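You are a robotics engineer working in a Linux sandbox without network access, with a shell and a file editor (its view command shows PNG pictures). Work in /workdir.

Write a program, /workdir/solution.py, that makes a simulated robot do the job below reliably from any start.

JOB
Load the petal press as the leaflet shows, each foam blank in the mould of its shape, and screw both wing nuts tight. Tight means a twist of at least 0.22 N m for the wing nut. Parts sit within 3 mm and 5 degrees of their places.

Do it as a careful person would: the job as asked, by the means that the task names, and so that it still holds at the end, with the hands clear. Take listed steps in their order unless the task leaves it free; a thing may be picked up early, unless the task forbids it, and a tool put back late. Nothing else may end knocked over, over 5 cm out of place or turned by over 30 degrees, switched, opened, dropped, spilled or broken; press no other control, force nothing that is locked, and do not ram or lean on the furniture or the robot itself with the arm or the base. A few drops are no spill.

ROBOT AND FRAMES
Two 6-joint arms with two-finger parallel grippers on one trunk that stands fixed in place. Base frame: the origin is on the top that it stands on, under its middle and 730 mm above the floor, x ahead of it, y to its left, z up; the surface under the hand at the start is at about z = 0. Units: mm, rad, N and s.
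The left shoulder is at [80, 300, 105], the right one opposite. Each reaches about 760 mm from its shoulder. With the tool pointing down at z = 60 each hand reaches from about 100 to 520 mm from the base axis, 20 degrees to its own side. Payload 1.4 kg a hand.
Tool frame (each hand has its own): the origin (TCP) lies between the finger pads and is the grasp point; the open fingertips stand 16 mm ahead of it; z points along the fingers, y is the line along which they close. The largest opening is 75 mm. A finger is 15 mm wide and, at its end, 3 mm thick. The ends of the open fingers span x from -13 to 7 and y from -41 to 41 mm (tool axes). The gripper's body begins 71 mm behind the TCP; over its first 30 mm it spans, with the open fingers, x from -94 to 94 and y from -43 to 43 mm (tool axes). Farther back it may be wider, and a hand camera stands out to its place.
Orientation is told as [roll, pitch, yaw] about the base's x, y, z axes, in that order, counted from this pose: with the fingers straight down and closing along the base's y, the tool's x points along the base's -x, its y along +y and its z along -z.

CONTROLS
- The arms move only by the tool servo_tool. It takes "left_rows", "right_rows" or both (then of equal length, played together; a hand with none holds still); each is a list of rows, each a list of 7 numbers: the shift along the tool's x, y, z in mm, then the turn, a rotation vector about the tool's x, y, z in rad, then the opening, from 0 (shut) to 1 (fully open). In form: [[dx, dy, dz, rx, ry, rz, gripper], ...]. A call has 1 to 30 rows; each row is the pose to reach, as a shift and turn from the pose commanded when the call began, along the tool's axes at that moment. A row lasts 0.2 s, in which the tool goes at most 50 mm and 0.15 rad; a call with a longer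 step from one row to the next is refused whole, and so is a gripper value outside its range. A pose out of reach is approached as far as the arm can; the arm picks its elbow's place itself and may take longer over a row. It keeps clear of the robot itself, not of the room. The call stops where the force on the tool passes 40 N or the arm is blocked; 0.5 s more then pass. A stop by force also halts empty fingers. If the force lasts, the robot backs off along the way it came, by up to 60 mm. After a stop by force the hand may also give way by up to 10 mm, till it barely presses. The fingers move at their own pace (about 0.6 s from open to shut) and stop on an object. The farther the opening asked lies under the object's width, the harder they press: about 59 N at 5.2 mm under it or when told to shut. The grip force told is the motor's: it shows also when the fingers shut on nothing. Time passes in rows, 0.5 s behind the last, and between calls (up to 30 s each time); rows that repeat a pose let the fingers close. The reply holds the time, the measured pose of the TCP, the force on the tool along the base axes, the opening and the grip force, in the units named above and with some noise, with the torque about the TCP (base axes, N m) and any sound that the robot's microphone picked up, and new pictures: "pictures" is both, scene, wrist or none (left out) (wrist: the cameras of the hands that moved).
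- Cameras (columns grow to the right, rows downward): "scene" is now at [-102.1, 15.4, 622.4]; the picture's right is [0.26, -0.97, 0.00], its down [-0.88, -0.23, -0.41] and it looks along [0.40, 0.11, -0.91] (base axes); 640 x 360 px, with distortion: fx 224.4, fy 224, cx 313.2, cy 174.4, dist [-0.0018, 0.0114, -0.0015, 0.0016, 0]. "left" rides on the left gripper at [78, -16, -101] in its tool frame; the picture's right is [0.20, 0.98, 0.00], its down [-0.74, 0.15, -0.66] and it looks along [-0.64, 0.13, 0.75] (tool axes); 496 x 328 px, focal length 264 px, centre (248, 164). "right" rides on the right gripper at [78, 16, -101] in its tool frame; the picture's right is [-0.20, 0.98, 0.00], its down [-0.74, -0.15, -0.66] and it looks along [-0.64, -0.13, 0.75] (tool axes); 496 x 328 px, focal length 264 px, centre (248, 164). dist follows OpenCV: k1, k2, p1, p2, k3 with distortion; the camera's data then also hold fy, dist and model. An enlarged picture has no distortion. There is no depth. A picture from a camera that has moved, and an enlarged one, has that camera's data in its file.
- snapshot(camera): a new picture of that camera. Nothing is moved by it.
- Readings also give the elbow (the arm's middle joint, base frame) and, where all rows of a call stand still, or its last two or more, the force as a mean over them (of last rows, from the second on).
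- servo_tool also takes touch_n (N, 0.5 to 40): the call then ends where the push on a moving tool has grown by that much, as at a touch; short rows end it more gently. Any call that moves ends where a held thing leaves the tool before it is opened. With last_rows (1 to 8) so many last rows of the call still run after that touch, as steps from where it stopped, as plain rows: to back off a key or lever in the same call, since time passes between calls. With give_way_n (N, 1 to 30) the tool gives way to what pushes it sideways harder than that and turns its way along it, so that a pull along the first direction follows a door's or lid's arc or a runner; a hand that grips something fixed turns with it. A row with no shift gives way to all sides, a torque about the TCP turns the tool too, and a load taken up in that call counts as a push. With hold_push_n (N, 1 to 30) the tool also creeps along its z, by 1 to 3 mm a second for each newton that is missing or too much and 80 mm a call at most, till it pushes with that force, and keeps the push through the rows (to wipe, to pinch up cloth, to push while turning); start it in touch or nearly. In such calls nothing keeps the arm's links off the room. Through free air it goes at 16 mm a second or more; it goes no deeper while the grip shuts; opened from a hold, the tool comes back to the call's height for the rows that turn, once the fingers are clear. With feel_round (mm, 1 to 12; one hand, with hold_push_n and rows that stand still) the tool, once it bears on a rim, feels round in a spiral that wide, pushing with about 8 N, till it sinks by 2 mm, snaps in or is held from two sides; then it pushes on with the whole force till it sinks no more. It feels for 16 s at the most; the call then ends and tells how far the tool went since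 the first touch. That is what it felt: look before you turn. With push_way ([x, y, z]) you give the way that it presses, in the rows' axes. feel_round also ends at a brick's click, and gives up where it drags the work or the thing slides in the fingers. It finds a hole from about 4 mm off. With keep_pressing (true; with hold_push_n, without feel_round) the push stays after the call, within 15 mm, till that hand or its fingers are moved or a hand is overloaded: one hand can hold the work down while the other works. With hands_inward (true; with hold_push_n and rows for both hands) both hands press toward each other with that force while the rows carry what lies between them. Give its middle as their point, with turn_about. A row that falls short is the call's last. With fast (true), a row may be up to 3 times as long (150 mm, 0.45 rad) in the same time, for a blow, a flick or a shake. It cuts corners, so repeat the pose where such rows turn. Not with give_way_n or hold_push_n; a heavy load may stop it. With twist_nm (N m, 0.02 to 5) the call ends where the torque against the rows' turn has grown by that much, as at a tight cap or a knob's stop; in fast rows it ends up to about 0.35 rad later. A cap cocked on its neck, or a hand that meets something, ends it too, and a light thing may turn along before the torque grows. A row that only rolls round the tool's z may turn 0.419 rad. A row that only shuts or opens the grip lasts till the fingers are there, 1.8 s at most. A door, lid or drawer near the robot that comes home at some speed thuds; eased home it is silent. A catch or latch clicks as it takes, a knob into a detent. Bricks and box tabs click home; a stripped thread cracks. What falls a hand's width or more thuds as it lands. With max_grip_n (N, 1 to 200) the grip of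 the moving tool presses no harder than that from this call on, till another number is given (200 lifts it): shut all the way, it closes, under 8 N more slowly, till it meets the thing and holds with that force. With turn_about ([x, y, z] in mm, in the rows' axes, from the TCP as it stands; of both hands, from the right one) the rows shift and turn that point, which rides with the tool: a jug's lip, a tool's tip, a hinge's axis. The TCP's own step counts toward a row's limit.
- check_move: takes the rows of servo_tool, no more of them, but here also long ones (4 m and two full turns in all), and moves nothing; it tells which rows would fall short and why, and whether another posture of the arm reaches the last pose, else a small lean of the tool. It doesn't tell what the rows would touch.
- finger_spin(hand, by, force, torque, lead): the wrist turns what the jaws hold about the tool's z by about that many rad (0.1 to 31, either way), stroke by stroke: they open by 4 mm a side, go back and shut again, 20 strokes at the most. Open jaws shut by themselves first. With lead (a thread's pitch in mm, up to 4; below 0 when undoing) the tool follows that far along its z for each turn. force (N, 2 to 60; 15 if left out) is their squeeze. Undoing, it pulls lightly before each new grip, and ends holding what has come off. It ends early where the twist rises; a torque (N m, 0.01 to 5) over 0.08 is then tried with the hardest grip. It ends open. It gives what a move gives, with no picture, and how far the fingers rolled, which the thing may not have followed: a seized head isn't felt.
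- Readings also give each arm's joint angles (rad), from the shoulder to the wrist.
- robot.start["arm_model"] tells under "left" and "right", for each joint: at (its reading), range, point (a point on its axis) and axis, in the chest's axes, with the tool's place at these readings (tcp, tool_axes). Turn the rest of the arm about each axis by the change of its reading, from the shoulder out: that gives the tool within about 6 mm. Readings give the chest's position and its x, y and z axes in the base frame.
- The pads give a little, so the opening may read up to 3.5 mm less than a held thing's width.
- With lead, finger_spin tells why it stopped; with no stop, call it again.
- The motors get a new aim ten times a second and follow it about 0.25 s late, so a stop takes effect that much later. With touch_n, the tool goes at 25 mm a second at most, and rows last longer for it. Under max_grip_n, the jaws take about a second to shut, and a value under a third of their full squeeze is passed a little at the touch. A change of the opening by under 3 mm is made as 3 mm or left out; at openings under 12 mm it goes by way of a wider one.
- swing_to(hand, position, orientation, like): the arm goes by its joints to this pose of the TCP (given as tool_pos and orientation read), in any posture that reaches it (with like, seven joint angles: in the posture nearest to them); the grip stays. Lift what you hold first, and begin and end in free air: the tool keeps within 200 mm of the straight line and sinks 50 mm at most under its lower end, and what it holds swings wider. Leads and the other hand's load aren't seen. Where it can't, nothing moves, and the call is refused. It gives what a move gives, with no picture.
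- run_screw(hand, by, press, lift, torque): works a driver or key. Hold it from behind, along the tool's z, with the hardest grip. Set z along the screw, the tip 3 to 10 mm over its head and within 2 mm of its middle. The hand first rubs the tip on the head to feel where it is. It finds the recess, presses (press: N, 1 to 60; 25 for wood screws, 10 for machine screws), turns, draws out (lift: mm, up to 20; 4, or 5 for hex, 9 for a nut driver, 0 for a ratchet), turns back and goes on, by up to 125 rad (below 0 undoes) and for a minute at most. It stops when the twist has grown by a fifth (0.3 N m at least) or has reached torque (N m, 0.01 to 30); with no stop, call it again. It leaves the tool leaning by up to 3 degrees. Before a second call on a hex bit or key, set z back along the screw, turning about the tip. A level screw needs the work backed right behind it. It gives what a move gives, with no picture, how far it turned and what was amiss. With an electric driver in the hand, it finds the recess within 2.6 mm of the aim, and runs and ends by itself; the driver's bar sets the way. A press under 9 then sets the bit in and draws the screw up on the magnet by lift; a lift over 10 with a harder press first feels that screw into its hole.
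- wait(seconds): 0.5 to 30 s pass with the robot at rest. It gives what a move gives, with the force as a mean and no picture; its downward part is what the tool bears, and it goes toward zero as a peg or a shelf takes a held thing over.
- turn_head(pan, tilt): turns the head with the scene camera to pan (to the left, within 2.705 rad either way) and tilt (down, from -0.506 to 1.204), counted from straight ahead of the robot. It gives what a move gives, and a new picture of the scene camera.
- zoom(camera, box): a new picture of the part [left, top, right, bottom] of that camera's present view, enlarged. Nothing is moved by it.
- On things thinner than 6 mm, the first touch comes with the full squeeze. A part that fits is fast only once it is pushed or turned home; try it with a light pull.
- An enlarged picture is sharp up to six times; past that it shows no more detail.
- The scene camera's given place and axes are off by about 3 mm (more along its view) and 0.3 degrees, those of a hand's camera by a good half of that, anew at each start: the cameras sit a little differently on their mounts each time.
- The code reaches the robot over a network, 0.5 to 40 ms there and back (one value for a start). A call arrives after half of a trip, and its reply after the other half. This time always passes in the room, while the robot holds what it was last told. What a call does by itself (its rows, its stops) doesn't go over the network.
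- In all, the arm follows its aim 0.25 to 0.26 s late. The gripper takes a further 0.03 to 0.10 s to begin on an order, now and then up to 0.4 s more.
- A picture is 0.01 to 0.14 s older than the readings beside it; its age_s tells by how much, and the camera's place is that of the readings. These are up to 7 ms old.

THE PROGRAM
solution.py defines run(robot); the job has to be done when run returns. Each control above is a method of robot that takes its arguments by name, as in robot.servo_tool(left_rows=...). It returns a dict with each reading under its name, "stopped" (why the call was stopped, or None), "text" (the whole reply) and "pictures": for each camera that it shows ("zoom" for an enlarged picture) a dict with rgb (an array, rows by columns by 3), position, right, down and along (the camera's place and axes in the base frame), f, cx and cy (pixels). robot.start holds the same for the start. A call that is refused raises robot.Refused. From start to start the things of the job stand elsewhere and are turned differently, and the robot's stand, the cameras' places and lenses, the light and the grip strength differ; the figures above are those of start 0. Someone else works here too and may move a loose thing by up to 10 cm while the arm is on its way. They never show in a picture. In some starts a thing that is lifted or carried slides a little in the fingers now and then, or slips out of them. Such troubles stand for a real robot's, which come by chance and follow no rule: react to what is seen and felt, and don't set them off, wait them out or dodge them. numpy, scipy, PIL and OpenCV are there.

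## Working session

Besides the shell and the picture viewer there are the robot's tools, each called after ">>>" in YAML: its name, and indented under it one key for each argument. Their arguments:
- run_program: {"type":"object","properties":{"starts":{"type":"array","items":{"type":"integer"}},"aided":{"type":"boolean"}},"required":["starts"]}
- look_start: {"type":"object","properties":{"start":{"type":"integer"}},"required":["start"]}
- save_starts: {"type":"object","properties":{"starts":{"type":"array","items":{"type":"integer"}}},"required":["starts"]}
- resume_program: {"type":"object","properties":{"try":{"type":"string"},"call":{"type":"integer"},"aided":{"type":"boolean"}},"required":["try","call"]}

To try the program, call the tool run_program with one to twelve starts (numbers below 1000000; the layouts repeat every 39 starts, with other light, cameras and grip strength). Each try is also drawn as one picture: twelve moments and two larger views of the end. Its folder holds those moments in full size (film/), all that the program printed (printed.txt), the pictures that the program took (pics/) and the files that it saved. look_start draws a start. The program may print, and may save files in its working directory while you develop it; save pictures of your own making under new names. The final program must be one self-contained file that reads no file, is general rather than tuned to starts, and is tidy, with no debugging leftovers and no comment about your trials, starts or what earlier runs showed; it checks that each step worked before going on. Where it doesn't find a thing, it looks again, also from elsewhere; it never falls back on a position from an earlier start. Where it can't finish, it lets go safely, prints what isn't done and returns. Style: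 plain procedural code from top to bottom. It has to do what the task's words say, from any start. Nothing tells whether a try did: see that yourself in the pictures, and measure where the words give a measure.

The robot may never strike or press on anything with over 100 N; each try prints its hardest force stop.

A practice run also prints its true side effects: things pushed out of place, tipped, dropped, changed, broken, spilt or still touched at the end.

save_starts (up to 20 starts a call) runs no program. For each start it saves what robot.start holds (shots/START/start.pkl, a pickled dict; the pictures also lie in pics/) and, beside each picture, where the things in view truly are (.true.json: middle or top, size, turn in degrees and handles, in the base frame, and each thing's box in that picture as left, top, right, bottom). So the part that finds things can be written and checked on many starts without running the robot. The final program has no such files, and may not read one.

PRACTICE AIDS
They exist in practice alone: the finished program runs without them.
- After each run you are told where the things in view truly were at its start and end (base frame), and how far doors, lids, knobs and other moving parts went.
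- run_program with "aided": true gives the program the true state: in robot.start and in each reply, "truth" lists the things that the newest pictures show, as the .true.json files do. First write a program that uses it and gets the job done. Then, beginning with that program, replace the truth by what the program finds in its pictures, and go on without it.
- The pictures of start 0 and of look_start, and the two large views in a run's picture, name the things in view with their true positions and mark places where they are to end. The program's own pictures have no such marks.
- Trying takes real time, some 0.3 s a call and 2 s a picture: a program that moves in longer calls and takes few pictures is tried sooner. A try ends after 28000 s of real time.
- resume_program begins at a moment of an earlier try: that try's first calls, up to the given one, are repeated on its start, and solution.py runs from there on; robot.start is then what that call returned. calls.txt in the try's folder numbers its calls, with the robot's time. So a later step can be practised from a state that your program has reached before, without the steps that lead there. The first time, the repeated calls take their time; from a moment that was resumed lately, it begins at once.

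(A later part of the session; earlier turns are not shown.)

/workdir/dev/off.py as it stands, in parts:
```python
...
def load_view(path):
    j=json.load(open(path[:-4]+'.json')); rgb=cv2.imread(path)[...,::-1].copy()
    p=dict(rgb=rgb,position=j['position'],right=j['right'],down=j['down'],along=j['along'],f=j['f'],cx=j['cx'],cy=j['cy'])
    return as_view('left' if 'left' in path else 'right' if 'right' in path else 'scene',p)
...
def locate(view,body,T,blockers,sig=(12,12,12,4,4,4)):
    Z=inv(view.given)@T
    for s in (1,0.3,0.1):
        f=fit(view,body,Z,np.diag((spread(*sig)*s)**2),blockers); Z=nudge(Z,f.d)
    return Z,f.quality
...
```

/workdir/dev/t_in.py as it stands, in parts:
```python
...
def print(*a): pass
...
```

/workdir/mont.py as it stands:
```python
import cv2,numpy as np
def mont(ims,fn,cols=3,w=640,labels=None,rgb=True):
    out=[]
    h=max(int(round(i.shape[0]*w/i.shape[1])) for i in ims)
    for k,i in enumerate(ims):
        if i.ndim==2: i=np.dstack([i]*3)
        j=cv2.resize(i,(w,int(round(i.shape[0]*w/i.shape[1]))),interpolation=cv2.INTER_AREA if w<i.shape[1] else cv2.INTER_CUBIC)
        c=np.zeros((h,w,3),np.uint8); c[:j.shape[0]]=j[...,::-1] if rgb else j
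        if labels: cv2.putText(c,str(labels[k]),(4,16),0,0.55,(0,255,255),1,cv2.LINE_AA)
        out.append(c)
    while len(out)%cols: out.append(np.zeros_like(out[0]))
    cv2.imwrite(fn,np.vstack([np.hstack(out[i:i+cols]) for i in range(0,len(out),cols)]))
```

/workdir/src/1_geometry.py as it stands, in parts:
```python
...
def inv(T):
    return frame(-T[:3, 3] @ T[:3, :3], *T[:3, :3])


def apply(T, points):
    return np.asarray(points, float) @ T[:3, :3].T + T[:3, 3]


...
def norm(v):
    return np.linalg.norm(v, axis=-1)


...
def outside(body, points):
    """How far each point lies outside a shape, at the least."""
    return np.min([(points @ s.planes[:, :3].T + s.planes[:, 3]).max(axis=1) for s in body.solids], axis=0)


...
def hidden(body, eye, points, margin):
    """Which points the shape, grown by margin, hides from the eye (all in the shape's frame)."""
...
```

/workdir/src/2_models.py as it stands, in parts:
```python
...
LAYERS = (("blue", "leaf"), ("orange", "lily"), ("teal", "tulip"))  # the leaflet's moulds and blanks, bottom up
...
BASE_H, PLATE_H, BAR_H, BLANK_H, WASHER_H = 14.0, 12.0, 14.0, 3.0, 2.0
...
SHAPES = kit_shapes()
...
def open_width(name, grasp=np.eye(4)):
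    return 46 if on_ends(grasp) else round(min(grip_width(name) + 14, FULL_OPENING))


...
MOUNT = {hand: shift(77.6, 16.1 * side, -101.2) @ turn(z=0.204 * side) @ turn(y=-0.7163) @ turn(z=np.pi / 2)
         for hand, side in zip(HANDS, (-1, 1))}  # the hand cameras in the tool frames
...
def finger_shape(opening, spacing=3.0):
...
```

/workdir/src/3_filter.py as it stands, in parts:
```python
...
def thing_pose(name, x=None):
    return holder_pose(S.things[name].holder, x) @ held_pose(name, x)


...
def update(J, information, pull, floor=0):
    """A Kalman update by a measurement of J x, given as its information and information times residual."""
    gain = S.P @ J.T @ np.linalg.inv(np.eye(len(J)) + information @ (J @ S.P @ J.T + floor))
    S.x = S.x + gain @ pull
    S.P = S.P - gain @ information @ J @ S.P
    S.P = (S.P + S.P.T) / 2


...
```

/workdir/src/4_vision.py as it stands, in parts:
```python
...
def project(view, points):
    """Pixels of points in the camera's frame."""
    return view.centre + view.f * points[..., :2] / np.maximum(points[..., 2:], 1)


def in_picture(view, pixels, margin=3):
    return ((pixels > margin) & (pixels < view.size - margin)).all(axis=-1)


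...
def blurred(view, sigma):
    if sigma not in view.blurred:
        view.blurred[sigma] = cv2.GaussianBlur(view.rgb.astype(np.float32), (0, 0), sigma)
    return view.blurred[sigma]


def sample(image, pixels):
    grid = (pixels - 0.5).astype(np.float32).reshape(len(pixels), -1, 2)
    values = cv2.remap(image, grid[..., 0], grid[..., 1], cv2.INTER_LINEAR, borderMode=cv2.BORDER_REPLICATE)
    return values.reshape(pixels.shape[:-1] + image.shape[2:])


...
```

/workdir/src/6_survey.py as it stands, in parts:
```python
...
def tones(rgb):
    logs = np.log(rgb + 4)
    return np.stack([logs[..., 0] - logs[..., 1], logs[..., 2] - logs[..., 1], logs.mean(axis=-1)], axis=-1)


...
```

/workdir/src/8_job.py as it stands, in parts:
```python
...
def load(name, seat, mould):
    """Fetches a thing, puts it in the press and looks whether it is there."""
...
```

View /workdir/pics/a.png

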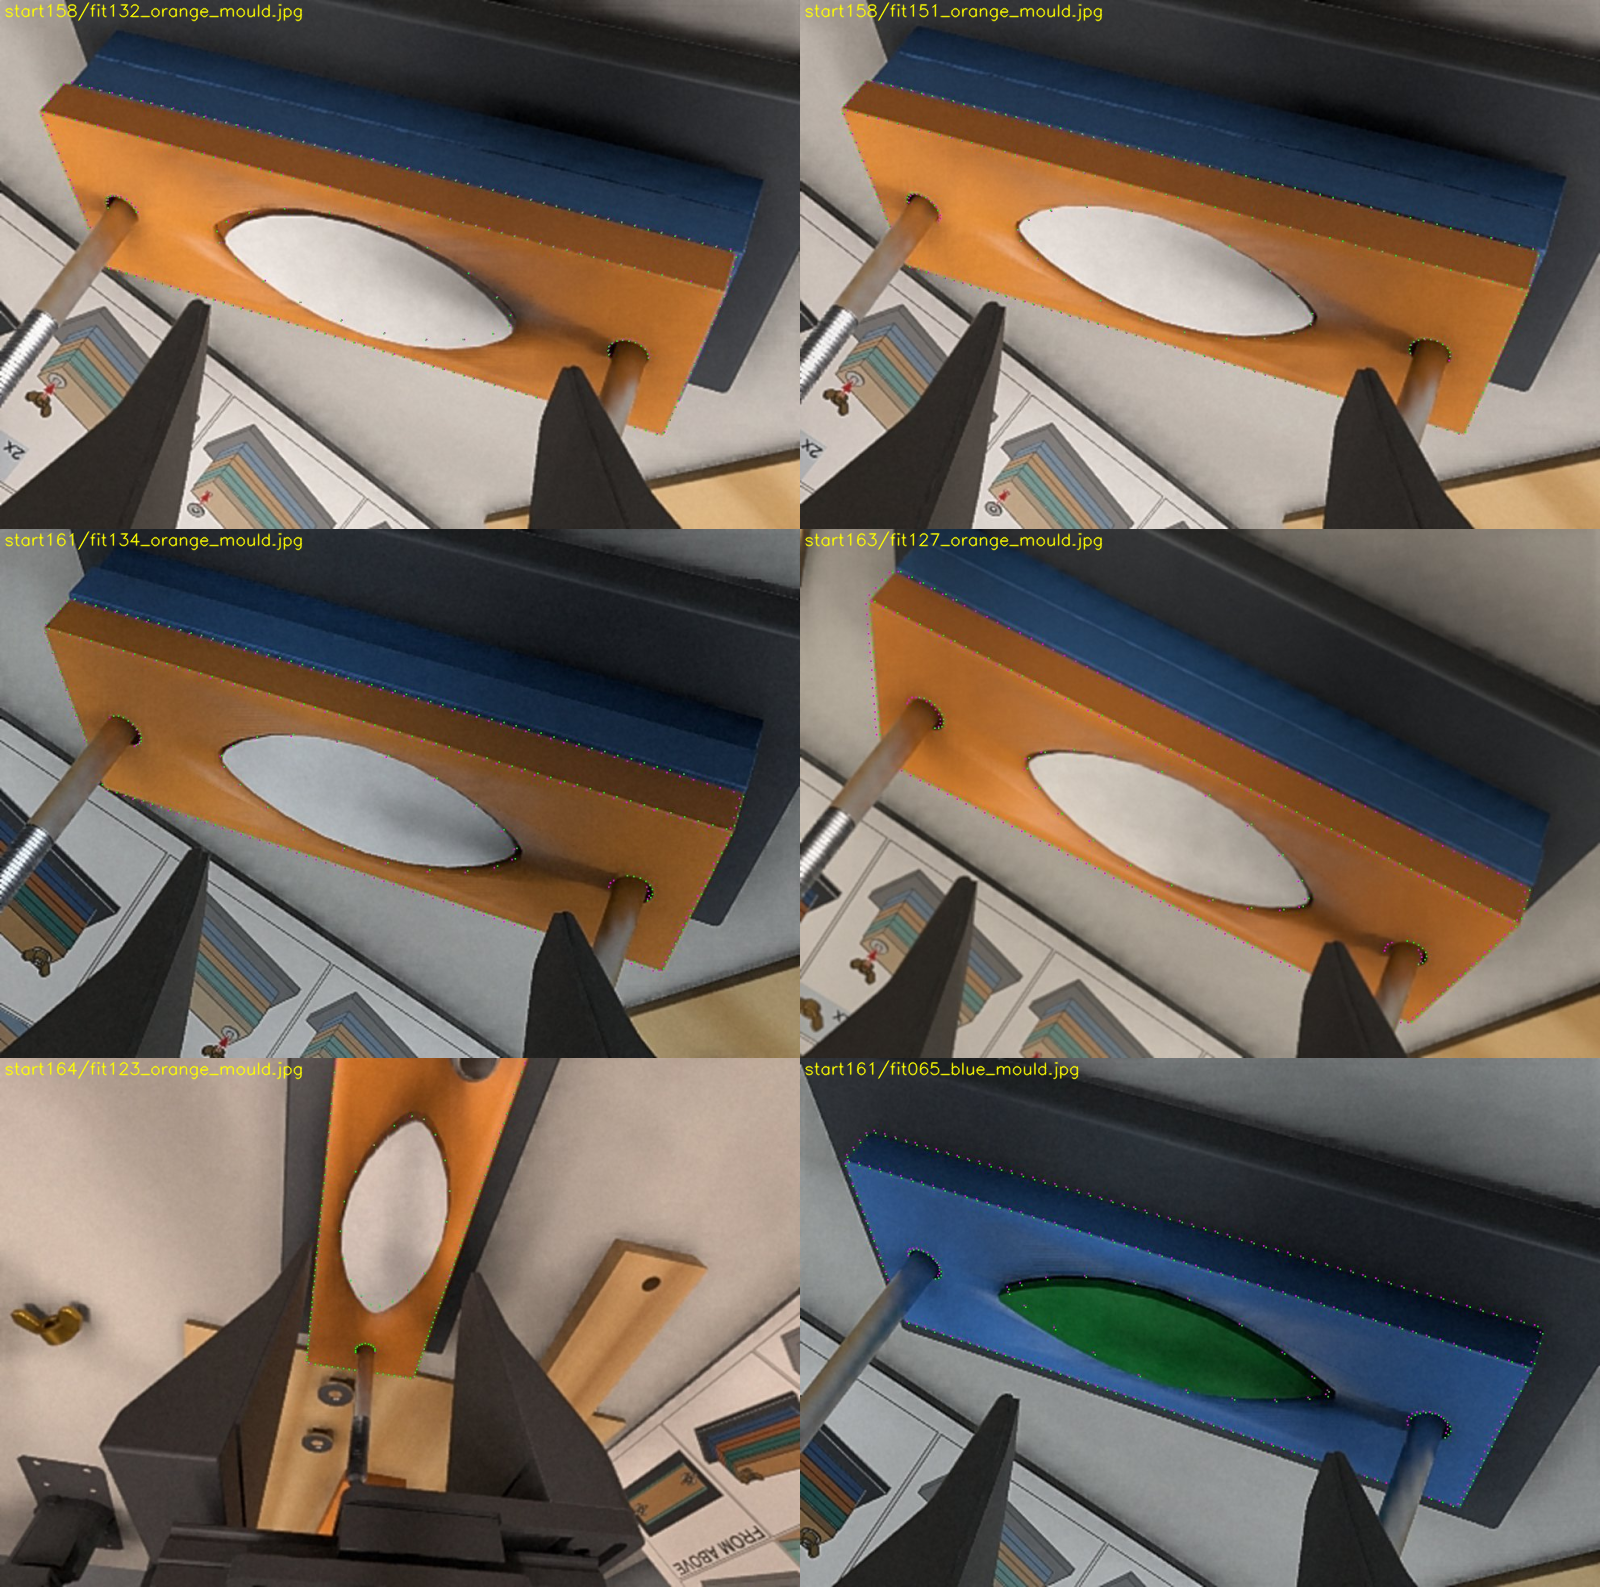

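```bash
cd /workdir && sed -n 1,150p src/6_survey.py; cat dev/t_in.py
```

```text
# ---------------------------------------------------------------- surveying the table

CELL = 2.0  # mm to a pixel of the map, a picture of the table as from straight above
GRID = np.stack(np.meshgrid(np.arange(-90, 660, CELL), np.arange(-630, 780, CELL), [15.0]), axis=-1)[:, :, 0]
COLOURS = {  # log red and log blue over green, and log brightness, against the table's grey; then how far they vary
    "table": ((0, 0, -0.1), (0.06, 0.06, 0.35)), "wood": ((0.2, -0.37, -0.2), (0.08, 0.12, 0.4)),
    "base": ((-0.06, 0.07, -0.9), (0.12, 0.12, 0.25)), "washer": ((0.05, -0.07, -0.7), (0.11, 0.14, 0.3)),
    "nut": ((0.22, -1.0, -0.9), (0.12, 0.25, 0.8)), "nut, lit": ((0.15, -0.9, -0.2), (0.1, 0.22, 0.35)),
    "nut, glinting": ((-0.01, -0.55, 0.17), (0.075, 0.22, 0.2)), "blue": ((-0.57, 0.46, -0.55), (0.2, 0.15, 0.5)),
    "orange": ((0.46, -0.85, -0.5), (0.11, 0.25, 0.5)), "teal": ((-0.86, 0.02, -0.45), (0.3, 0.12, 0.5)),
    "leaf": ((-1.2, -0.75, -1.0), (0.4, 0.25, 0.5)), "lily": ((-0.02, 0.02, 0.35), (0.08, 0.08, 0.27)),
    "tulip": ((2.2, 0.56, -1.1), (0.7, 0.5, 0.5))}
RESTING = {"base": (0, spread(40, 40, 0.2, 0.05, 0.05, 3)), "plate": (4, spread(40, 40, 3, 4, 2.5, 3)),
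           "blank": (10, spread(40, 40, 4, 4, 3, 5)), "washer": (10, spread(40, 40, 4, 2, 2, 1)),
           "nut": (3, spread(40, 40, 3, 5, 5, 8))}  # the height at which things lie, and the doubt about a new find
SWUNG_IN = np.array([0.6, 0.45, 0.85, 0.3, 0, 0])  # the right arm reaching inward, to show the table behind it


def covered(view, bodies):
    """The pixels of a picture that these shapes cover, each given with its pose in the base frame."""
    mask, back = np.zeros(view.size[::-1], np.uint8), inv(eye_pose(view))
    for body, T in bodies:
        for points in (apply(back @ T, part.corners) for part in body.solids):
            if points[:, 2].max() > 20:
                pixels = project(view, np.maximum(points, (-9e9, -9e9, 20)))
                cv2.fillConvexPoly(mask, cv2.convexHull(pixels.astype(np.int32)), 1)
    return mask


def colour_of(name):
    return "wood" if name == "bar" else name.split()[0]


def tones(rgb):
    logs = np.log(rgb + 4)
    return np.stack([logs[..., 0] - logs[..., 1], logs[..., 2] - logs[..., 1], logs.mean(axis=-1)], axis=-1)


def likeness(rgb, grey, colour):
    """How well each pixel matches a colour, from 0 to 1, in a picture with these tones for the table's grey.
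    A channel at full scale is taken to be as much brighter as the colour wants it."""
    distances = []
    for middle, scatter in (COLOURS[key] for key in COLOURS if key.startswith(colour)):
        mix = np.exp([middle[0] + grey[0], 0, middle[1] + grey[1]])
        whole = np.where(rgb > 247, mix * (rgb / mix).max(axis=-1, keepdims=True), rgb)
        distances.append(norm((np.maximum(tones(whole) - grey, (-1.3, -1.0, -1.3)) - middle) / scatter))
    return np.exp(-np.min(distances, axis=0) ** 2 / 2).astype(np.float32)


def table_map(views):
    """The map of these pictures in tones against the table's grey, which is the commonest pale colour."""
    colours, seen = np.zeros(GRID.shape, np.float32), np.zeros(GRID.shape[:2], bool)
    for view in views:
        bodies = [(MAST_FOOT, pose())]
        for hand in HANDS:
            opening = round(S.arms[hand].opening)
            bodies += [(finger_shape(opening), tool_pose(hand))] if hand == view.camera else [
                (hand_shape(hand, opening), tool_pose(hand)), (arm_shape(hand, S.arms[hand].q), pose())]
        points = apply(inv(eye_pose(view)), GRID)
        pixels = project(view, points)
        shown = in_picture(view, pixels, 1) & (points[..., 2] > 0) & (sample(covered(view, bodies), pixels) == 0)
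        fresh = shown & ~seen
        colours[fresh] = sample(blurred(view, 0.6), pixels)[fresh]
        seen |= fresh
    shades = tones(colours)
    some = shades[seen & (norm(GRID[..., :2] - (250, 100)) < 480)]
    some = some[::1 + len(some) // 1500]
    alike = norm((some[:, None] - some) / (0.05, 0.05, 0.25)) < 1
    grey = np.median(some[alike[(alike.sum(axis=1) * np.exp(-(norm(some[:, :2]) / 0.35) ** 2)).argmax()]], axis=0)
    return SimpleNamespace(rgb=colours, shades=shades - grey, seen=seen, grey=grey)


def at_points(image, points):
    """The values of a map at these points of the base frame."""
    return sample(image.astype(np.float32), (points[..., :2] - GRID[0, 0, :2]) / CELL + 0.5)


def footprint(name, yaw, margin=0.0):
    """A thing's outline on the map, filled and grown by a margin."""
    body = SHAPES[name].solids[0]
    span = np.arange(-(size := int(norm(body.corners[:, :2]).max() / CELL) + 10), size + 1) * CELL
    points = np.stack(np.meshgrid(span, span, [1.0]), axis=-1).reshape(-1, 3)
    sides = body.planes[np.abs(body.planes[:, 2]) < 0.5]
    inside = (apply(turn(z=-yaw), points) @ sides[:, :3].T + sides[:, 3]).max(axis=1) < margin
    return inside.reshape(len(span), -1).astype(np.float32)


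def mean_under(image, mask):
    return cv2.filter2D(image, -1, mask / mask.sum(), borderType=cv2.BORDER_CONSTANT)


def candidates(chart, name, least):
    """Poses on the map with a patch of a thing's colour and outline, each with its score, the best first.
    The bar has the colour of the boards and is told by its two holes."""
    kind, seen = kind_of(name), chart.seen.astype(np.float32)
    like, wood, table = (likeness(chart.rgb, chart.grey, each) * seen for each in (colour_of(name), "wood", "table"))
    ground = np.maximum(wood, table)
    light = cv2.GaussianBlur(chart.shades[..., 2], (0, 0), 0.8)
    around = np.min([at_points(light, GRID[..., :2] + step) for step in oval(9, 9, corners=8)], axis=0)
    holes = cv2.dilate(np.clip((around - light) / 0.5, 0, 1), np.ones((4, 4)))
    inner, outer = (8, 17) if kind == "nut" else (0, 3)
    yaws, scores = np.arange(0, 180, 180 if kind in ("nut", "washer") else 6) * DEG, []
    for yaw in yaws:
        inside, ring = footprint(name, yaw, inner), footprint(name, yaw, outer + 7) - footprint(name, yaw, outer)
        shown = mean_under(seen, inside)
        score = mean_under(like, inside) / (shown + 0.01)
        if name == "bar":
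            score *= np.minimum(*(at_points(holes, GRID + side * STUD_X * turn(z=yaw)[:3, 0]) for side in (-1, 1)))
        else:
            score -= mean_under(like, ring)
        if kind in ("nut", "washer"):
            score *= (2.3 if kind == "nut" else 1.4) * np.minimum(1, 1.5 * mean_under(ground, ring))
        scores.append(score * (shown > 0.7) * S.table)
    best, found = np.max(scores, axis=0), []
    while len(found) < 6 and best.max() > least:
        cell = np.unravel_index(best.argmax(), best.shape)
        found.append((pose(GRID[cell], (0, 0, yaws[np.argmax([score[cell] for score in scores])])), best[cell]))
        print(f"   candidate {name} {best.max():.2f} {GRID[cell][:2]} {heading(found[-1][0]) / DEG:.0f}")  #D
        best[norm(GRID - GRID[cell]) < max(0.8 * SHAPES[name].radius, 20)] = 0
    return found


def has_veins(view, T):
    """Whether the plate whose top is at T bears a cover's fine white lines."""
    face = np.stack(np.meshgrid(np.arange(-45, 46), np.arange(-20, 21), [0]), axis=-1)[:, :, 0]
    points = apply(inv(eye_pose(view)) @ T, face)
    colours = sample(blurred(view, 0.5), project(view, points))
    ground = np.median(colours, axis=(0, 1))
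    lines = cv2.morphologyEx(colours[..., ground.argmin()] / ground.max(), cv2.MORPH_TOPHAT, np.ones((9, 9)))
    print(f"   veins {np.percentile(lines, 96):.2f}")  #D
    return np.percentile(lines, 96) > 0.24


def nut_pose(view, chart, T):
    """The pose in which a nut best covers the brass in the picture near T."""
    body, back = SHAPES["nut 1"], inv(eye_pose(view))
    brass = likeness(blurred(view, 0.7), chart.grey, "nut") > 0.3
    brass &= covered(view, [(shape([prism(oval(27, 27), 0, 17)]), T)]) > 0
    best = (0, T)
    for yaw, (tilt, roll) in product(np.arange(0, 360, 12) * DEG, ((0, 0), (90, 0), (90, 19), (90, -19), (123, 0))):
        rest = turn(z=yaw) @ turn(y=tilt * DEG) @ turn(z=roll * DEG)
        N = shift(*T[:2, 3], T[2, 3] - apply(rest, body.corners)[:, 2].min()) @ rest
        if brass.any() and (mask := covered(view, [(body, N)])).any():
            off = (np.argwhere(brass).mean(axis=0) - np.argwhere(mask).mean(axis=0))[::-1] / view.f * (back @ N)[2, 3]
            slant = (back[:2, :2] - np.outer((back @ N)[:2, 3], back[2, :2]) / (back @ N)[2, 3])
            N = shift(*np.linalg.solve(slant, off)) @ N
            mask = covered(view, [(body, N)]) > 0
            best = max(best, ((mask & brass).sum() / (mask | brass).sum(), N), key=lambda option: option[0])
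    print(f"   nut overlap {best[0]:.2f}")  #D
    return best[1]
exec(open('/workdir/dev/off.py').read())
import glob, copy, sys
_print = builtins.print
def print(*a): pass
def replay(path, method):
    name, mould, hand, seat, truth, record = pickle.load(open(path, 'rb'))
    vars(S).update(copy.deepcopy(record[0][2]))
    def views():
        for arms, view, _ in record:
            for h in HANDS: note_joints(h, arms[h].q)
            S.arms = copy.deepcopy(arms)
            yield copy.deepcopy(view)
    out = method(name, mould, hand, seat, views())
    inside = abs(truth[0][2] - (seat[2, 3] - 2)) < 1.1 and truth[2] % 180 < 1.5
    return inside, name, out
def multi(name, mould, hand, seat, views):
    out = []
    for k, view in enumerate(views):
        observe(view, "base"); observe(view, mould)
        if k == 0:
            set_thing(name, in_press(mould) @ shift(z=PLATE_H - HOLLOW / 2), spread(2, 2, 2, 3, 3, 4), "base")
        ok = observe(view, name)
        D = inv(thing_pose(mould)) @ thing_pose(name)
        z = apply(D, SHAPES[name].corners[SHAPES[name].corners[:, 2] < 1])[:, 2]
        out.append(f"{'+' if ok else '-'} z {D[2,3]:5.1f} top {z.max():5.1f}")
    return " | ".join(out) + f"  {fmt(between(pose(), D))}"
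def rings(name, mould, hand, seat, views):
    out = []
    for k, view in enumerate(views):
        observe(view, "base"); loosen(mould, spread(0.7, 0.7, 0, 0, 0, 0.3)); ok = observe(view, mould)
        inner, outer = (tones_round(view, name, mould, margin) for margin in (-9, 7))
        contrast = np.median(inner, axis=0) - np.median(outer, axis=0)
        counts = [int(((tones_round(view, name, mould, m) - np.median(outer, axis=0)) @ contrast / norm(contrast) ** 2 > 0.5).sum()) for m in (1.5, 2, 2.5, 3)]
        out.append(f"{'+' if ok else '-'}{len(outer):2} {norm(contrast):.1f} " + "".join(f"{c:3}" for c in counts))
    return " | ".join(out)
def area(name, mould, hand, seat, views):
    out = []
    for k, view in enumerate(views):
        observe(view, "base"); loosen(mould, spread(0.7, 0.7, 0, 0, 0, 0.3)); ok = observe(view, mould)
        grid = np.array(list(product(np.arange(-55, 55, 0.5), np.arange(-27, 27, 0.5))))
        sides = SHAPES[name].solids[0].planes; sides = sides[np.abs(sides[:, 2]) < 0.5]
        beyond = (grid @ sides[:, :2].T + sides[:, 3]).max(axis=1)
        points = apply(inv(eye_pose(view)) @ thing_pose(mould), np.c_[grid, np.full(len(grid), PLATE_H)])
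        shown = in_picture(view, project(view, points))
        for body, T in blockers_for(view, mould):
            shown &= ~hidden(body, inv(T)[:3, 3], apply(inv(T), points), 1.5)
        sh = tones(sample(blurred(view, 0.5), project(view, points)))[:, :2]
        if shown.sum() < 100: out.append("-" * 30); continue
        inner, outer = np.median(sh[shown & (beyond < -5)], axis=0), np.median(sh[shown & (beyond > 5)], axis=0)
        share = (sh - outer) @ (inner - outer) / norm(inner - outer) ** 2
        out.append(f"{shown[np.abs(beyond - 2) < 1].mean():.2f} " + "".join(f"{((share > 0.5) & shown & (beyond > m) & (beyond < 6)).sum() / 4:5.0f}" for m in (1, 1.5, 2, 2.5, 3)))
    return " | ".join(out)
def multi2(name, mould, hand, seat, views, share=False):
    out = []
    for k, view in enumerate(views):
        observe(view, "base"); loosen(mould, spread(0.7, 0.7, 0, 0, 0, 0.3)) if k == 0 else None; ok = observe(view, mould)
        if k == 0:
            set_thing(name, in_press(mould) @ shift(z=PLATE_H - HOLLOW / 2), spread(2, 2, 2, 4, 3, 4), "base")
        if share and ok and len(tones_round(view, name, mould, -9)):
            inner, outer = (np.median(tones_round(view, name, mould, margin), axis=0) for margin in (-9, 7))
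            sh = (tones(blurred(view, 0.5))[..., :2] - outer) @ (inner - outer) / norm(inner - outer) ** 2
            view.rgb, view.blurred = np.repeat(np.clip((sh - 0.2) / 0.6, 0, 1)[..., None] * 100, 3, axis=2).astype(np.float32), {}
        ok = ok and observe(view, name, 0.4)
        D = inv(thing_pose(mould)) @ thing_pose(name)
        z = apply(D, SHAPES[name].corners[SHAPES[name].corners[:, 2] < 1])[:, 2]
        out.append(f"{'+' if ok else '-'} z {D[2,3]:5.1f} top {z.max():5.1f}")
    return " | ".join(out[::-1]) + f"  {fmt(between(pose(), D))}"
def multi3(*a): return multi2(*a, share=True)
def new(name, mould, hand, seat, views):
    out = []
    loosen(mould, spread(0.7, 0.7, 0, 0, 0, 0.3))
    for view in views:
        observe(view, "base")
        out.append(overhang(view, name, mould, 2) if observe(view, mould) else None)
    return f"{max([a for a in out if a is not None]):6.1f} {sum(a is not None for a in out)}"
if __name__ == "offline" and len(sys.argv) > 1:
    rows = [(*replay(p, globals()[sys.argv[1]]), p[9:]) for p in sorted(glob.glob('runs/062_start*/check_*.pkl'))]
    for r in sorted(rows): _print(int(r[0]), f"{r[1]:5}", r[2], r[3].split('/')[0])
```

```bash
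cd /workdir && cat src/4_vision.py | sed -n 1,223p; cat dev/off.py; ls runs/065_start161/pics | wc -l; ls runs/065_start161/pics | tail -4
```

```text
# ---------------------------------------------------------------- fitting models to pictures

NO_FIT = SimpleNamespace(quality=0.0, merit=-np.inf)


def as_view(camera, picture):
    given = frame(picture["position"], picture["right"], picture["down"], picture["along"])
    given[:3, :3] = Rotation.from_matrix(given[:3, :3]).as_matrix()
    return SimpleNamespace(camera=camera, given=given, rgb=picture["rgb"], f=picture["f"], blurred={},
                           centre=np.array([picture["cx"], picture["cy"]]), size=np.array(picture["rgb"].shape[1::-1]))


def project(view, points):
    """Pixels of points in the camera's frame."""
    return view.centre + view.f * points[..., :2] / np.maximum(points[..., 2:], 1)


def in_picture(view, pixels, margin=3):
    return ((pixels > margin) & (pixels < view.size - margin)).all(axis=-1)


def snapshot(hand):
    return as_view(hand, S.robot.snapshot(camera=hand)["pictures"][hand])


def zoom(camera, points):
    """An enlarged picture that holds these points of the base frame, or None if they are out of view."""
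    lens = S.lenses[camera]
    pixels = project(lens, apply(inv(eye_pose(lens)), points))
    if not in_picture(lens, pixels.mean(axis=0), -10):
        return None
    low, high = pixels.min(axis=0), pixels.max(axis=0)
    half = lens.size / 2 * np.clip(((high - low + 8) / lens.size).max(), 1 / (6 if camera == "scene" else 2.2), 1)
    middle = np.clip((low + high) / 2, half, lens.size - half)
    corners = [int(v) for v in (*np.ceil(middle - half), *np.floor(middle + half))]
    return as_view(camera, S.robot.zoom(camera=camera, box=corners)["pictures"]["zoom"])


def blurred(view, sigma):
    if sigma not in view.blurred:
        view.blurred[sigma] = cv2.GaussianBlur(view.rgb.astype(np.float32), (0, 0), sigma)
    return view.blurred[sigma]


def sample(image, pixels):
    grid = (pixels - 0.5).astype(np.float32).reshape(len(pixels), -1, 2)
    values = cv2.remap(image, grid[..., 0], grid[..., 1], cv2.INTER_LINEAR, borderMode=cv2.BORDER_REPLICATE)
    return values.reshape(pixels.shape[:-1] + image.shape[2:])


def blockers_for(view, name):
    """The shapes that may hide a thing, each with its pose in the camera's frame."""
    sunk = shift(z=-2 * (name in BLANKS))  # the moulds' shapes have no hollows
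    found = [(shape_of(other), sunk @ thing_pose(other)) for other in S.things if other != name]
    for hand in HANDS:
        opening = round(S.arms[hand].opening)
        if hand != view.camera:
            found += [(hand_shape(hand, opening), tool_pose(hand)), (arm_shape(hand, S.arms[hand].q), np.eye(4))]
        else:
            found += [(HAND_BODY, tool_pose(hand))] + [(finger_shape(opening), tool_pose(hand))] * (name != "fingers")
    back = inv(eye_pose(view))
    return [(body, back @ T) for body, T in found]


def visible_edges(view, body, Z, blockers):
    """The edge points of a shape at pose Z in the camera's frame that show, and whether each is on its outline."""
    eye, E = inv(Z)[:3, 3], body.edges
    facing = [((eye - E[:, :3]) * E[:, k:k + 3]).sum(axis=1) > 0 for k in (6, 9)]
    on_outline = facing[0] != facing[1]
    sharp = (E[:, 6:9] * E[:, 9:12]).sum(axis=1) < 0.5
    k = np.flatnonzero((on_outline | facing[0] & sharp) & (apply(Z, E[:, :3])[:, 2] > 20))
    k = k[in_picture(view, project(view, apply(Z, E[k, :3])))]
    k = k[~hidden(body, eye, E[k, :3], -0.3)]
    for other, B in blockers:
        k = k[~hidden(other, inv(B)[:3, 3], apply(inv(B) @ Z, E[k, :3]), 0.3)]
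    return E[k], on_outline[k]


def edge_pixels(view, edges, Z):
    """The pixels of edge points, their outward normals in the picture, and how the pixels move with the pose."""
    points = apply(Z, edges[:, :3])
    pixels = project(view, points)
    lens = np.zeros((len(points), 2, 3))
    lens[:, 0, 0] = lens[:, 1, 1] = 1
    lens[:, :, 2] = -points[:, :2] / points[:, 2:]
    G = lens @ Z[:3, :3] * (view.f / points[:, 2])[:, None, None]
    tangent = np.einsum("nij,nj->ni", G, edges[:, 3:6])
    normal = tangent[:, ::-1] * (1, -1) / np.maximum(norm(tangent), 1e-9)[:, None]
    outward = np.einsum("ni,nij,nj->n", normal, G, edges[:, 6:9] + edges[:, 9:12])
    motion = np.concatenate([G, np.cross(edges[:, None, :3], G)], 2)
    return pixels, normal * np.where(outward < 0, -1, 1)[:, None], motion


def nearest_edges(view, pixels, normals, reach):
    """How far along each normal the likeliest edge lies, and how clear it is (0 to 1)."""
    steps = np.arange(-np.ceil(reach) - 1.5, np.ceil(reach) + 1.6, 0.5)
    line = pixels[:, None] + steps[:, None] * normals[:, None]
    aside = normals[:, None, ::-1] * (1, -1)
    colours = sum(sample(blurred(view, 0.7), line + k * aside) for k in (-1, 0, 1)) / 3
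    slope, steps = norm(colours[:, 2:] - colours[:, :-2]), steps[2:-2]
    before, here, after = slope[:, :-2], slope[:, 1:-1], slope[:, 2:]
    likely = ((here >= before) & (here > after) & (here > 2)) * np.sqrt(here) * np.exp(-(steps / reach) ** 2)
    best = np.arange(len(pixels)), likely.argmax(axis=1)
    a, b, c = before[best], here[best], after[best]
    offsets = steps[best[1]] + 0.25 * np.clip((a - c) / np.minimum(a - 2 * b + c, -1e-6), -1, 1)
    faint = np.minimum(36, 0.3 * (colours.mean(axis=(1, 2)) + 15))  # in the shade, fainter edges count
    return offsets, (likely[best] > 0) * b ** 2 / (b ** 2 + faint)


def edge_maps(view, sigma):
    """For eight directions of the normal, how clear an edge there is near each pixel."""
    dx, dy = (cv2.Sobel(blurred(view, 1.0), cv2.CV_32F, *order) / 8 for order in ((1, 0), (0, 1)))
    slopes = [norm(dx * np.cos(a) + dy * np.sin(a)) for a in np.arange(8) * np.pi / 8]
    clear = [np.maximum(slopes[k] - slopes[k - 4], 0) ** 2 for k in range(8)]
    size = np.ones((2 * round(sigma) + 1,) * 2)
    return np.array([cv2.GaussianBlur(cv2.dilate(c / (c + 40), size), (0, 0), sigma) for c in clear])


def likely_starts(view, edges, weights, Z, prior):
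    """Changes of the pose Z, drawn from the prior, that lay the edges on edges of the picture."""
    pixels, normals, G = edge_pixels(view, edges, Z)
    doubt = np.median(np.sqrt(np.einsum("nij,jk,nik->n", G, prior, G)))
    starts = np.zeros((1, 6))
    if doubt < 2:
        return starts
    few = slice(None, None, 1 + len(edges) // 160)
    bins = np.round(np.arctan2(normals[few, 1], normals[few, 0]) * 8 / np.pi).astype(int) % 8
    root, random = np.linalg.cholesky(prior), np.random.default_rng(0)
    for width in (1.3, 0.4, 0.15):
        draws = np.vstack([starts, (starts[:, None] + width * random.normal(size=(len(starts), 3000 // len(starts), 6)))
                          .reshape(-1, 6)])
        moved = pixels[few] + np.einsum("nij,mj->mni", G[few], draws @ root.T)
        u, v = np.moveaxis(np.clip(moved, 0, view.size - 1).astype(int), -1, 0)
        maps = edge_maps(view, np.clip(doubt * width / 8, 0.7, 4))
        scores = maps[bins, v, u] @ weights[few] / weights[few].sum() - 0.004 * (draws ** 2).sum(axis=1)
        chosen = []
        while len(chosen) < (20 if width > 0.2 else 5) and scores.max() > -1:
            chosen.append(scores.argmax())
            scores[np.abs(moved[:, ::8] - moved[chosen[-1], ::8]).max(axis=(1, 2)) < 2 + doubt * width / 4] = -1
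        starts = draws[chosen]
    return np.vstack([np.zeros(6), starts @ root.T])


def refine(view, body, Z, prior, blockers, d):
    """Fits the edges from the change d of the pose Z on; blur may swell or shrink the outline a little."""
    stiffness = block_diag(np.linalg.inv(prior), 1 / 0.35 ** 2)
    for reach in (6, 4, 3, 2, 1.5, 1.5):
        if reach in (6, 2):
            edges, on_outline = visible_edges(view, body, nudge(Z, d), blockers)
            if len(edges) < 8:
                return NO_FIT
            weights = np.where(on_outline, 1, 0.5)
        pixels, normals, G = edge_pixels(view, edges, nudge(Z, d))
        offsets, clear = nearest_edges(view, pixels, normals, reach)
        J, change = np.c_[np.einsum("ni,nij->nj", normals, G), on_outline], np.zeros(7)
        for scale in np.geomspace(reach, max(0.6, reach / 4), 5):
            w = 0.5 * weights * clear / (1 + ((offsets - J @ change) / scale) ** 2) ** 2
            H = (J.T * w) @ J
            change = np.linalg.solve(H + stiffness, (J.T * w) @ offsets - stiffness[:, :6] @ d)
        d = between(Z, nudge(nudge(Z, d), change[:6]))
    quality = np.average(clear / (1 + (offsets - J @ change) ** 4), weights=weights)
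    information = H[:6, :6] - np.outer(H[6, :6], H[6, :6]) / (H[6, 6] + stiffness[6, 6])
    return SimpleNamespace(d=d, information=information, pull=(stiffness[:6, :6] + information) @ d, quality=quality,
                           count=len(edges),  #D
                           merit=quality - 0.004 * d @ stiffness[:6, :6] @ d)


def fit(view, body, Z, prior, blockers):
    edges, on_outline = visible_edges(view, body, Z, blockers)
    if len(edges) < 8:
        return NO_FIT
    starts = likely_starts(view, edges, np.where(on_outline, 1, 0.5), Z, prior)
    return max((refine(view, body, Z, prior, blockers, d) for d in starts), key=lambda f: f.merit)


def stray(name):
    """How far a thing may have got from where it is thought to be: by a knock, or by sliding in the fingers."""
    if S.things[name].holder not in HANDS:
        return spread(4, 4, 1, 0.5, 0.5, 2.5)
    return spread(4, 3, 4, 18, 18, 18) if kind_of(name) == "nut" else spread(9, 1, 4, 2, 13, 4)


def observe(view, name, least=0.55):
    """Fits a thing, or the camera's own fingers, in a picture just taken, and learns from it.
    True if it is there, False if it isn't, None if too little of it would show."""
    if view is None:
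        return None
    if name == "fingers":
        body, target = finger_shape(S.arms[view.camera].opening), lambda x: tool_pose(view.camera, x)
    else:
        body, target = shape_of(name), lambda x: thing_pose(name, x)

    def relative(x):
        return inv(eye_pose(view, x)) @ target(x)

    J = pose_jacobian(relative, name, view.camera)
    floor = np.diag(spread(0.25, 0.25, 0.3, 0.15, 0.15, 0.1) ** 2)
    Z, prior, blockers = relative(S.x), J @ S.P @ J.T + floor, blockers_for(view, name)
    shown = len(visible_edges(view, body, Z, blockers)[0])
    well_shown = shown > min(0.2 * len(body.edges), 110)
    if shown < 16:
        print(f"   fit {view.camera} {name}: only {shown}")  #D
        return None
    found = fit(view, body, Z, prior, blockers)
    if found.quality < 0.72 and well_shown and name != "fingers":
        wider = fit(view, body, Z, 4 * prior + np.diag(stray(name) ** 2), blockers)
        found = wider if wider.merit > found.merit + 0.1 else found
    if found.quality < least:
        debug_fit(view, name, body, Z, found, 0)  #D
        return False if well_shown else None
    d = np.linalg.solve(np.linalg.inv(prior) + found.information, found.pull)
    surprise = d @ np.linalg.solve(prior, d)
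    debug_fit(view, name, body, Z, found, surprise)  #D
    if surprise > 20 and not well_shown:
        return None
    if surprise > 20 and view.camera != "scene":
        loosen(view.camera + " play", 2 * PLAY)
    if surprise > 50 and name != "fingers":
        loosen(name, np.abs(found.d) * ((1, 1, 0, 0, 0, 1) if name == "base" else 1))
    update(J, found.information, found.pull, floor)
    return True


exec(open('/workdir/dev/load.py').read())
import json
DBG.save=False
def load_view(path):
    j=json.load(open(path[:-4]+'.json')); rgb=cv2.imread(path)[...,::-1].copy()
    p=dict(rgb=rgb,position=j['position'],right=j['right'],down=j['down'],along=j['along'],f=j['f'],cx=j['cx'],cy=j['cy'])
    return as_view('left' if 'left' in path else 'right' if 'right' in path else 'scene',p)
def finger_block(view,opening):
    return [(finger_shape(opening),inv(MOUNT[view.camera])),(HAND_BODY,inv(MOUNT[view.camera]))] if view.camera!='scene' else []
def locate(view,body,T,blockers,sig=(12,12,12,4,4,4)):
    Z=inv(view.given)@T
    for s in (1,0.3,0.1):
        f=fit(view,body,Z,np.diag((spread(*sig)*s)**2),blockers); Z=nudge(Z,f.d)
    return Z,f.quality
def rectify(view,Z,z,k=5):
    P=np.stack(np.meshgrid(np.arange(-55,55,1/k),np.arange(30,-30,-1/k),[z]),-1)[:,:,0]
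    return np.ascontiguousarray(sample(view.rgb,project(view,apply(Z,P))))
696
987_zoom.json
987_zoom.png
997_zoom.json
997_zoom.png
```

```bash
cd /workdir && cat dev/load.py; python3 - <<'P'
import re
# which calls are the zooms of the blank checks
for s in (158,161,163):
    L=open(f'runs/065_start{s}/log.txt').read()
    print(s,re.findall(r'CHECKPOINT (lily|orange_cover|leaf|blue_cover|tulip|teal_cover) time \S+ call (\d+)',L))
P
cat runs/065_start161/pics/987_zoom.json | head -c 600
```

```text
import glob
__name__='offline'
exec(''.join(open(f).read() for f in sorted(glob.glob('/workdir/src/[1-9]*.py')))+open('/workdir/dev/debug.py').read())
import sys; sys.path.insert(0,'/workdir'); sys.path.insert(0,'/workdir/dev')
from mont import mont
158 [('leaf', '99'), ('blue_cover', '137'), ('lily', '268'), ('orange_cover', '553'), ('tulip', '664'), ('teal_cover', '705')]
161 [('leaf', '97'), ('blue_cover', '179'), ('lily', '287'), ('orange_cover', '560'), ('tulip', '661'), ('teal_cover', '696')]
163 [('leaf', '98'), ('blue_cover', '136'), ('lily', '226'), ('orange_cover', '348'), ('tulip', '417'), ('teal_cover', '452')]
{"position": [423.6, 212.0, 246.5], "right": [0.9754, -0.0666, 0.21], "down": [-0.196, -0.697, 0.6898], "along": [0.1004, -0.7139, -0.693], "f": 580.5, "cx": 266.7, "cy": 262.0, "age_s": 0.077}
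```

```bash
cd /workdir && cat > dev/t_ov.py <<'P'
exec(open('/workdir/dev/off.py').read())
import re,os,sys
_print=builtins.print
def print(*a): pass
out=[]
for d in sorted(glob.glob('runs/065_*')+glob.glob('runs/063_*')):
    L=open(d+'/log.txt').read()
    cp=dict((k,int(v)) for k,v in re.findall(r'CHECKPOINT (\w+) time \S+ call (\d+)',L))
    for k,(col,b) in enumerate(LAYERS):
        st=pickle.load(open(f'{d}/{b}.pkl','rb'))[0]; vars(S).update(st)
        M=thing_pose(col+' mould'); B=thing_pose('base')
        for f in sorted(glob.glob(d+'/pics/*_zoom.png'),key=lambda f:int(os.path.basename(f).split('_')[0])):
            n=int(os.path.basename(f).split('_')[0])
            if not cp[b]<n<=cp[col+'_cover']: continue
            v=load_view(f)
            if v.given[2,3]>450: continue
            best=None
            Z,q=locate(v,SHAPES[col+' mould'],M,[(SHAPES['base'],inv(v.given)@B)])
            if q<0.45: continue
            grid = np.array(list(product(np.arange(-55, 55, 0.5), np.arange(-27, 27, 0.5), [PLATE_H])))
            beyond = outside(SHAPES[b], grid - (0, 0, PLATE_H - BLANK_H / 2))
            P=apply(Z,grid); shown=in_picture(v,project(v,P))
            for body,T in [(SHAPES['base'],Z@inv(M)@B),(finger_shape(open_width(b)),inv(MOUNT['left']))]:
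                shown&=~hidden(body,inv(T)[:3,3],apply(inv(T),P),1.5)
            sh=tones(sample(blurred(v,0.5),project(v,P)))
            out.append((d[5:],b,n,q,sh.astype(np.float16),shown,beyond.astype(np.float16)))
pickle.dump(out,open('/tmp/ov.pkl','wb')); _print(len(out))
P
time python3 dev/t_ov.py
cat > /tmp/ov2.py <<'P'
import pickle,numpy as np
for d,b,n,q,sh,shown,beyond in pickle.load(open('/tmp/ov.pkl','rb')):
    sh=sh.astype(float)
    band=(beyond>2)&(beyond<6)
    if shown[band].mean()<0.5: continue
    inner,outer=(np.median(sh[shown&p],axis=0) for p in (beyond<-1,beyond>5))
    c=(inner-outer)
    s=(sh[shown&band,:2]-outer[:2])@c[:2]/max(np.linalg.norm(c[:2]),0.4)**2
    l=(sh[shown&band,2]-outer[2])/c[2]
    a=[(s>0.5).sum()/4]+[((s>0.5)&(l>t)).sum()/4 for t in (0,0.25,0.5)]
    if a[0]>5: print(d,b,n,f'q={q:.2f} dl={c[2]:.2f}',a)
P
python3 /tmp/ov2.py
```

```text
Traceback (most recent call last):
  File "/workdir/dev/t_ov.py", line 18, in <module>
    Z,q=locate(v,SHAPES[col+' mould'],M,[(SHAPES['base'],inv(v.given)@B)])
        ~~~~~~^^^^^^^^^^^^^^^^^^^^^^^^^^^^^^^^^^^^^^^^^^^^^^^^^^^^^^^^^^^^
  File "<string>", line 13, in locate
AttributeError: 'types.SimpleNamespace' object has no attribute 'd'

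real	0m47.070s
user	0m50.866s
sys	0m1.668s
Traceback (most recent call last):
  File "/tmp/ov2.py", line 2, in <module>
    for d,b,n,q,sh,shown,beyond in pickle.load(open('/tmp/ov.pkl','rb')):
                                               ~~~~^^^^^^^^^^^^^^^^^^^^
FileNotFoundError: [Errno 2] No such file or directory: '/tmp/ov.pkl'
```

```bash
cd /workdir && python3 - <<'P'
s=open('dev/t_ov.py').read()
s=s.replace("            Z,q=locate(v,SHAPES[col+' mould'],M,[(SHAPES['base'],inv(v.given)@B)])\n","            try: Z,q=locate(v,SHAPES[col+' mould'],M,[(SHAPES['base'],inv(v.given)@B)])\n            except AttributeError: continue\n")
open('dev/t_ov.py','w').write(s)
P
time python3 dev/t_ov.py; python3 /tmp/ov2.py
```

```text
66
063_start146 leaf 150 q=0.80 dl=-0.68 [np.float64(31.75), np.float64(31.75), np.float64(31.75), np.float64(31.75)]
063_start146 leaf 170 q=0.76 dl=-0.61 [np.float64(20.75), np.float64(20.75), np.float64(20.75), np.float64(20.75)]
065_start157 leaf 168 q=0.81 dl=-0.60 [np.float64(41.75), np.float64(41.75), np.float64(41.75), np.float64(41.75)]
065_start158 lily 343 q=0.88 dl=0.58 [np.float64(179.75), np.float64(122.5), np.float64(118.25), np.float64(102.0)]
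065_start158 lily 360 q=0.89 dl=0.56 [np.float64(181.5), np.float64(124.5), np.float64(118.5), np.float64(103.25)]
065_start158 lily 399 q=0.87 dl=0.59 [np.float64(55.25), np.float64(1.25), np.float64(0.0), np.float64(0.0)]
065_start158 lily 416 q=0.86 dl=0.59 [np.float64(53.75), np.float64(0.5), np.float64(0.0), np.float64(0.0)]
065_start158 lily 437 q=0.90 dl=0.60 [np.float64(52.5), np.float64(1.25), np.float64(0.0), np.float64(0.0)]
065_start158 lily 462 q=0.90 dl=0.58 [np.float64(50.0), np.float64(0.0), np.float64(0.0), np.float64(0.0)]
065_start158 lily 483 q=0.89 dl=0.59 [np.float64(51.75), np.float64(0.0), np.float64(0.0), np.float64(0.0)]
065_start158 lily 516 q=0.87 dl=0.57 [np.float64(48.25), np.float64(0.25), np.float64(0.0), np.float64(0.0)]
065_start158 lily 544 q=0.89 dl=0.59 [np.float64(53.25), np.float64(0.0), np.float64(0.0), np.float64(0.0)]
065_start159 leaf 147 q=0.70 dl=-0.77 [np.float64(14.0), np.float64(14.0), np.float64(14.0), np.float64(14.0)]
065_start159 leaf 166 q=0.87 dl=-0.81 [np.float64(25.0), np.float64(25.0), np.float64(25.0), np.float64(25.0)]
065_start161 leaf 164 q=0.77 dl=-0.80 [np.float64(12.5), np.float64(12.5), np.float64(12.5), np.float64(12.5)]
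065_start161 lily 361 q=0.83 dl=0.66 [np.float64(47.75), np.float64(4.75), np.float64(0.0), np.float64(0.0)]
065_start161 lily 378 q=0.83 dl=0.61 [np.float64(45.0), np.float64(0.0), np.float64(0.0), np.float64(0.0)]
065_start161 lily 399 q=0.79 dl=0.65 [np.float64(44.5), np.float64(2.5), np.float64(0.0), np.float64(0.0)]
065_start161 lily 420 q=0.80 dl=0.64 [np.float64(46.25), np.float64(3.5), np.float64(0.0), np.float64(0.0)]
065_start161 lily 442 q=0.86 dl=0.60 [np.float64(7.75), np.float64(2.5), np.float64(0.0), np.float64(0.0)]
065_start161 lily 445 q=0.82 dl=0.61 [np.float64(44.5), np.float64(0.0), np.float64(0.0), np.float64(0.0)]
065_start161 lily 466 q=0.83 dl=0.63 [np.float64(41.5), np.float64(2.25), np.float64(0.0), np.float64(0.0)]
065_start161 lily 491 q=0.84 dl=0.62 [np.float64(46.5), np.float64(0.25), np.float64(0.0), np.float64(0.0)]
065_start161 lily 512 q=0.84 dl=0.64 [np.float64(38.75), np.float64(0.25), np.float64(0.0), np.float64(0.0)]
065_start161 lily 534 q=0.88 dl=0.61 [np.float64(8.75), np.float64(4.0), np.float64(0.0), np.float64(0.0)]
065_start161 lily 537 q=0.84 dl=0.61 [np.float64(38.0), np.float64(0.0), np.float64(0.0), np.float64(0.0)]
065_start161 lily 558 q=0.82 dl=0.66 [np.float64(48.75), np.float64(7.25), np.float64(0.0), np.float64(0.0)]
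065_start163 lily 298 q=0.78 dl=0.57 [np.float64(20.75), np.float64(0.0), np.float64(0.0), np.float64(0.0)]
065_start163 lily 315 q=0.78 dl=0.61 [np.float64(27.75), np.float64(0.0), np.float64(0.0), np.float64(0.0)]
065_start163 lily 337 q=0.79 dl=0.57 [np.float64(26.75), np.float64(0.0), np.float64(0.0), np.float64(0.0)]
065_start164 lily 295 q=0.92 dl=0.78 [np.float64(58.5), np.float64(53.0), np.float64(40.5), np.float64(22.5)]
real	1m2.837s
user	1m7.891s
sys	0m2.642s
```

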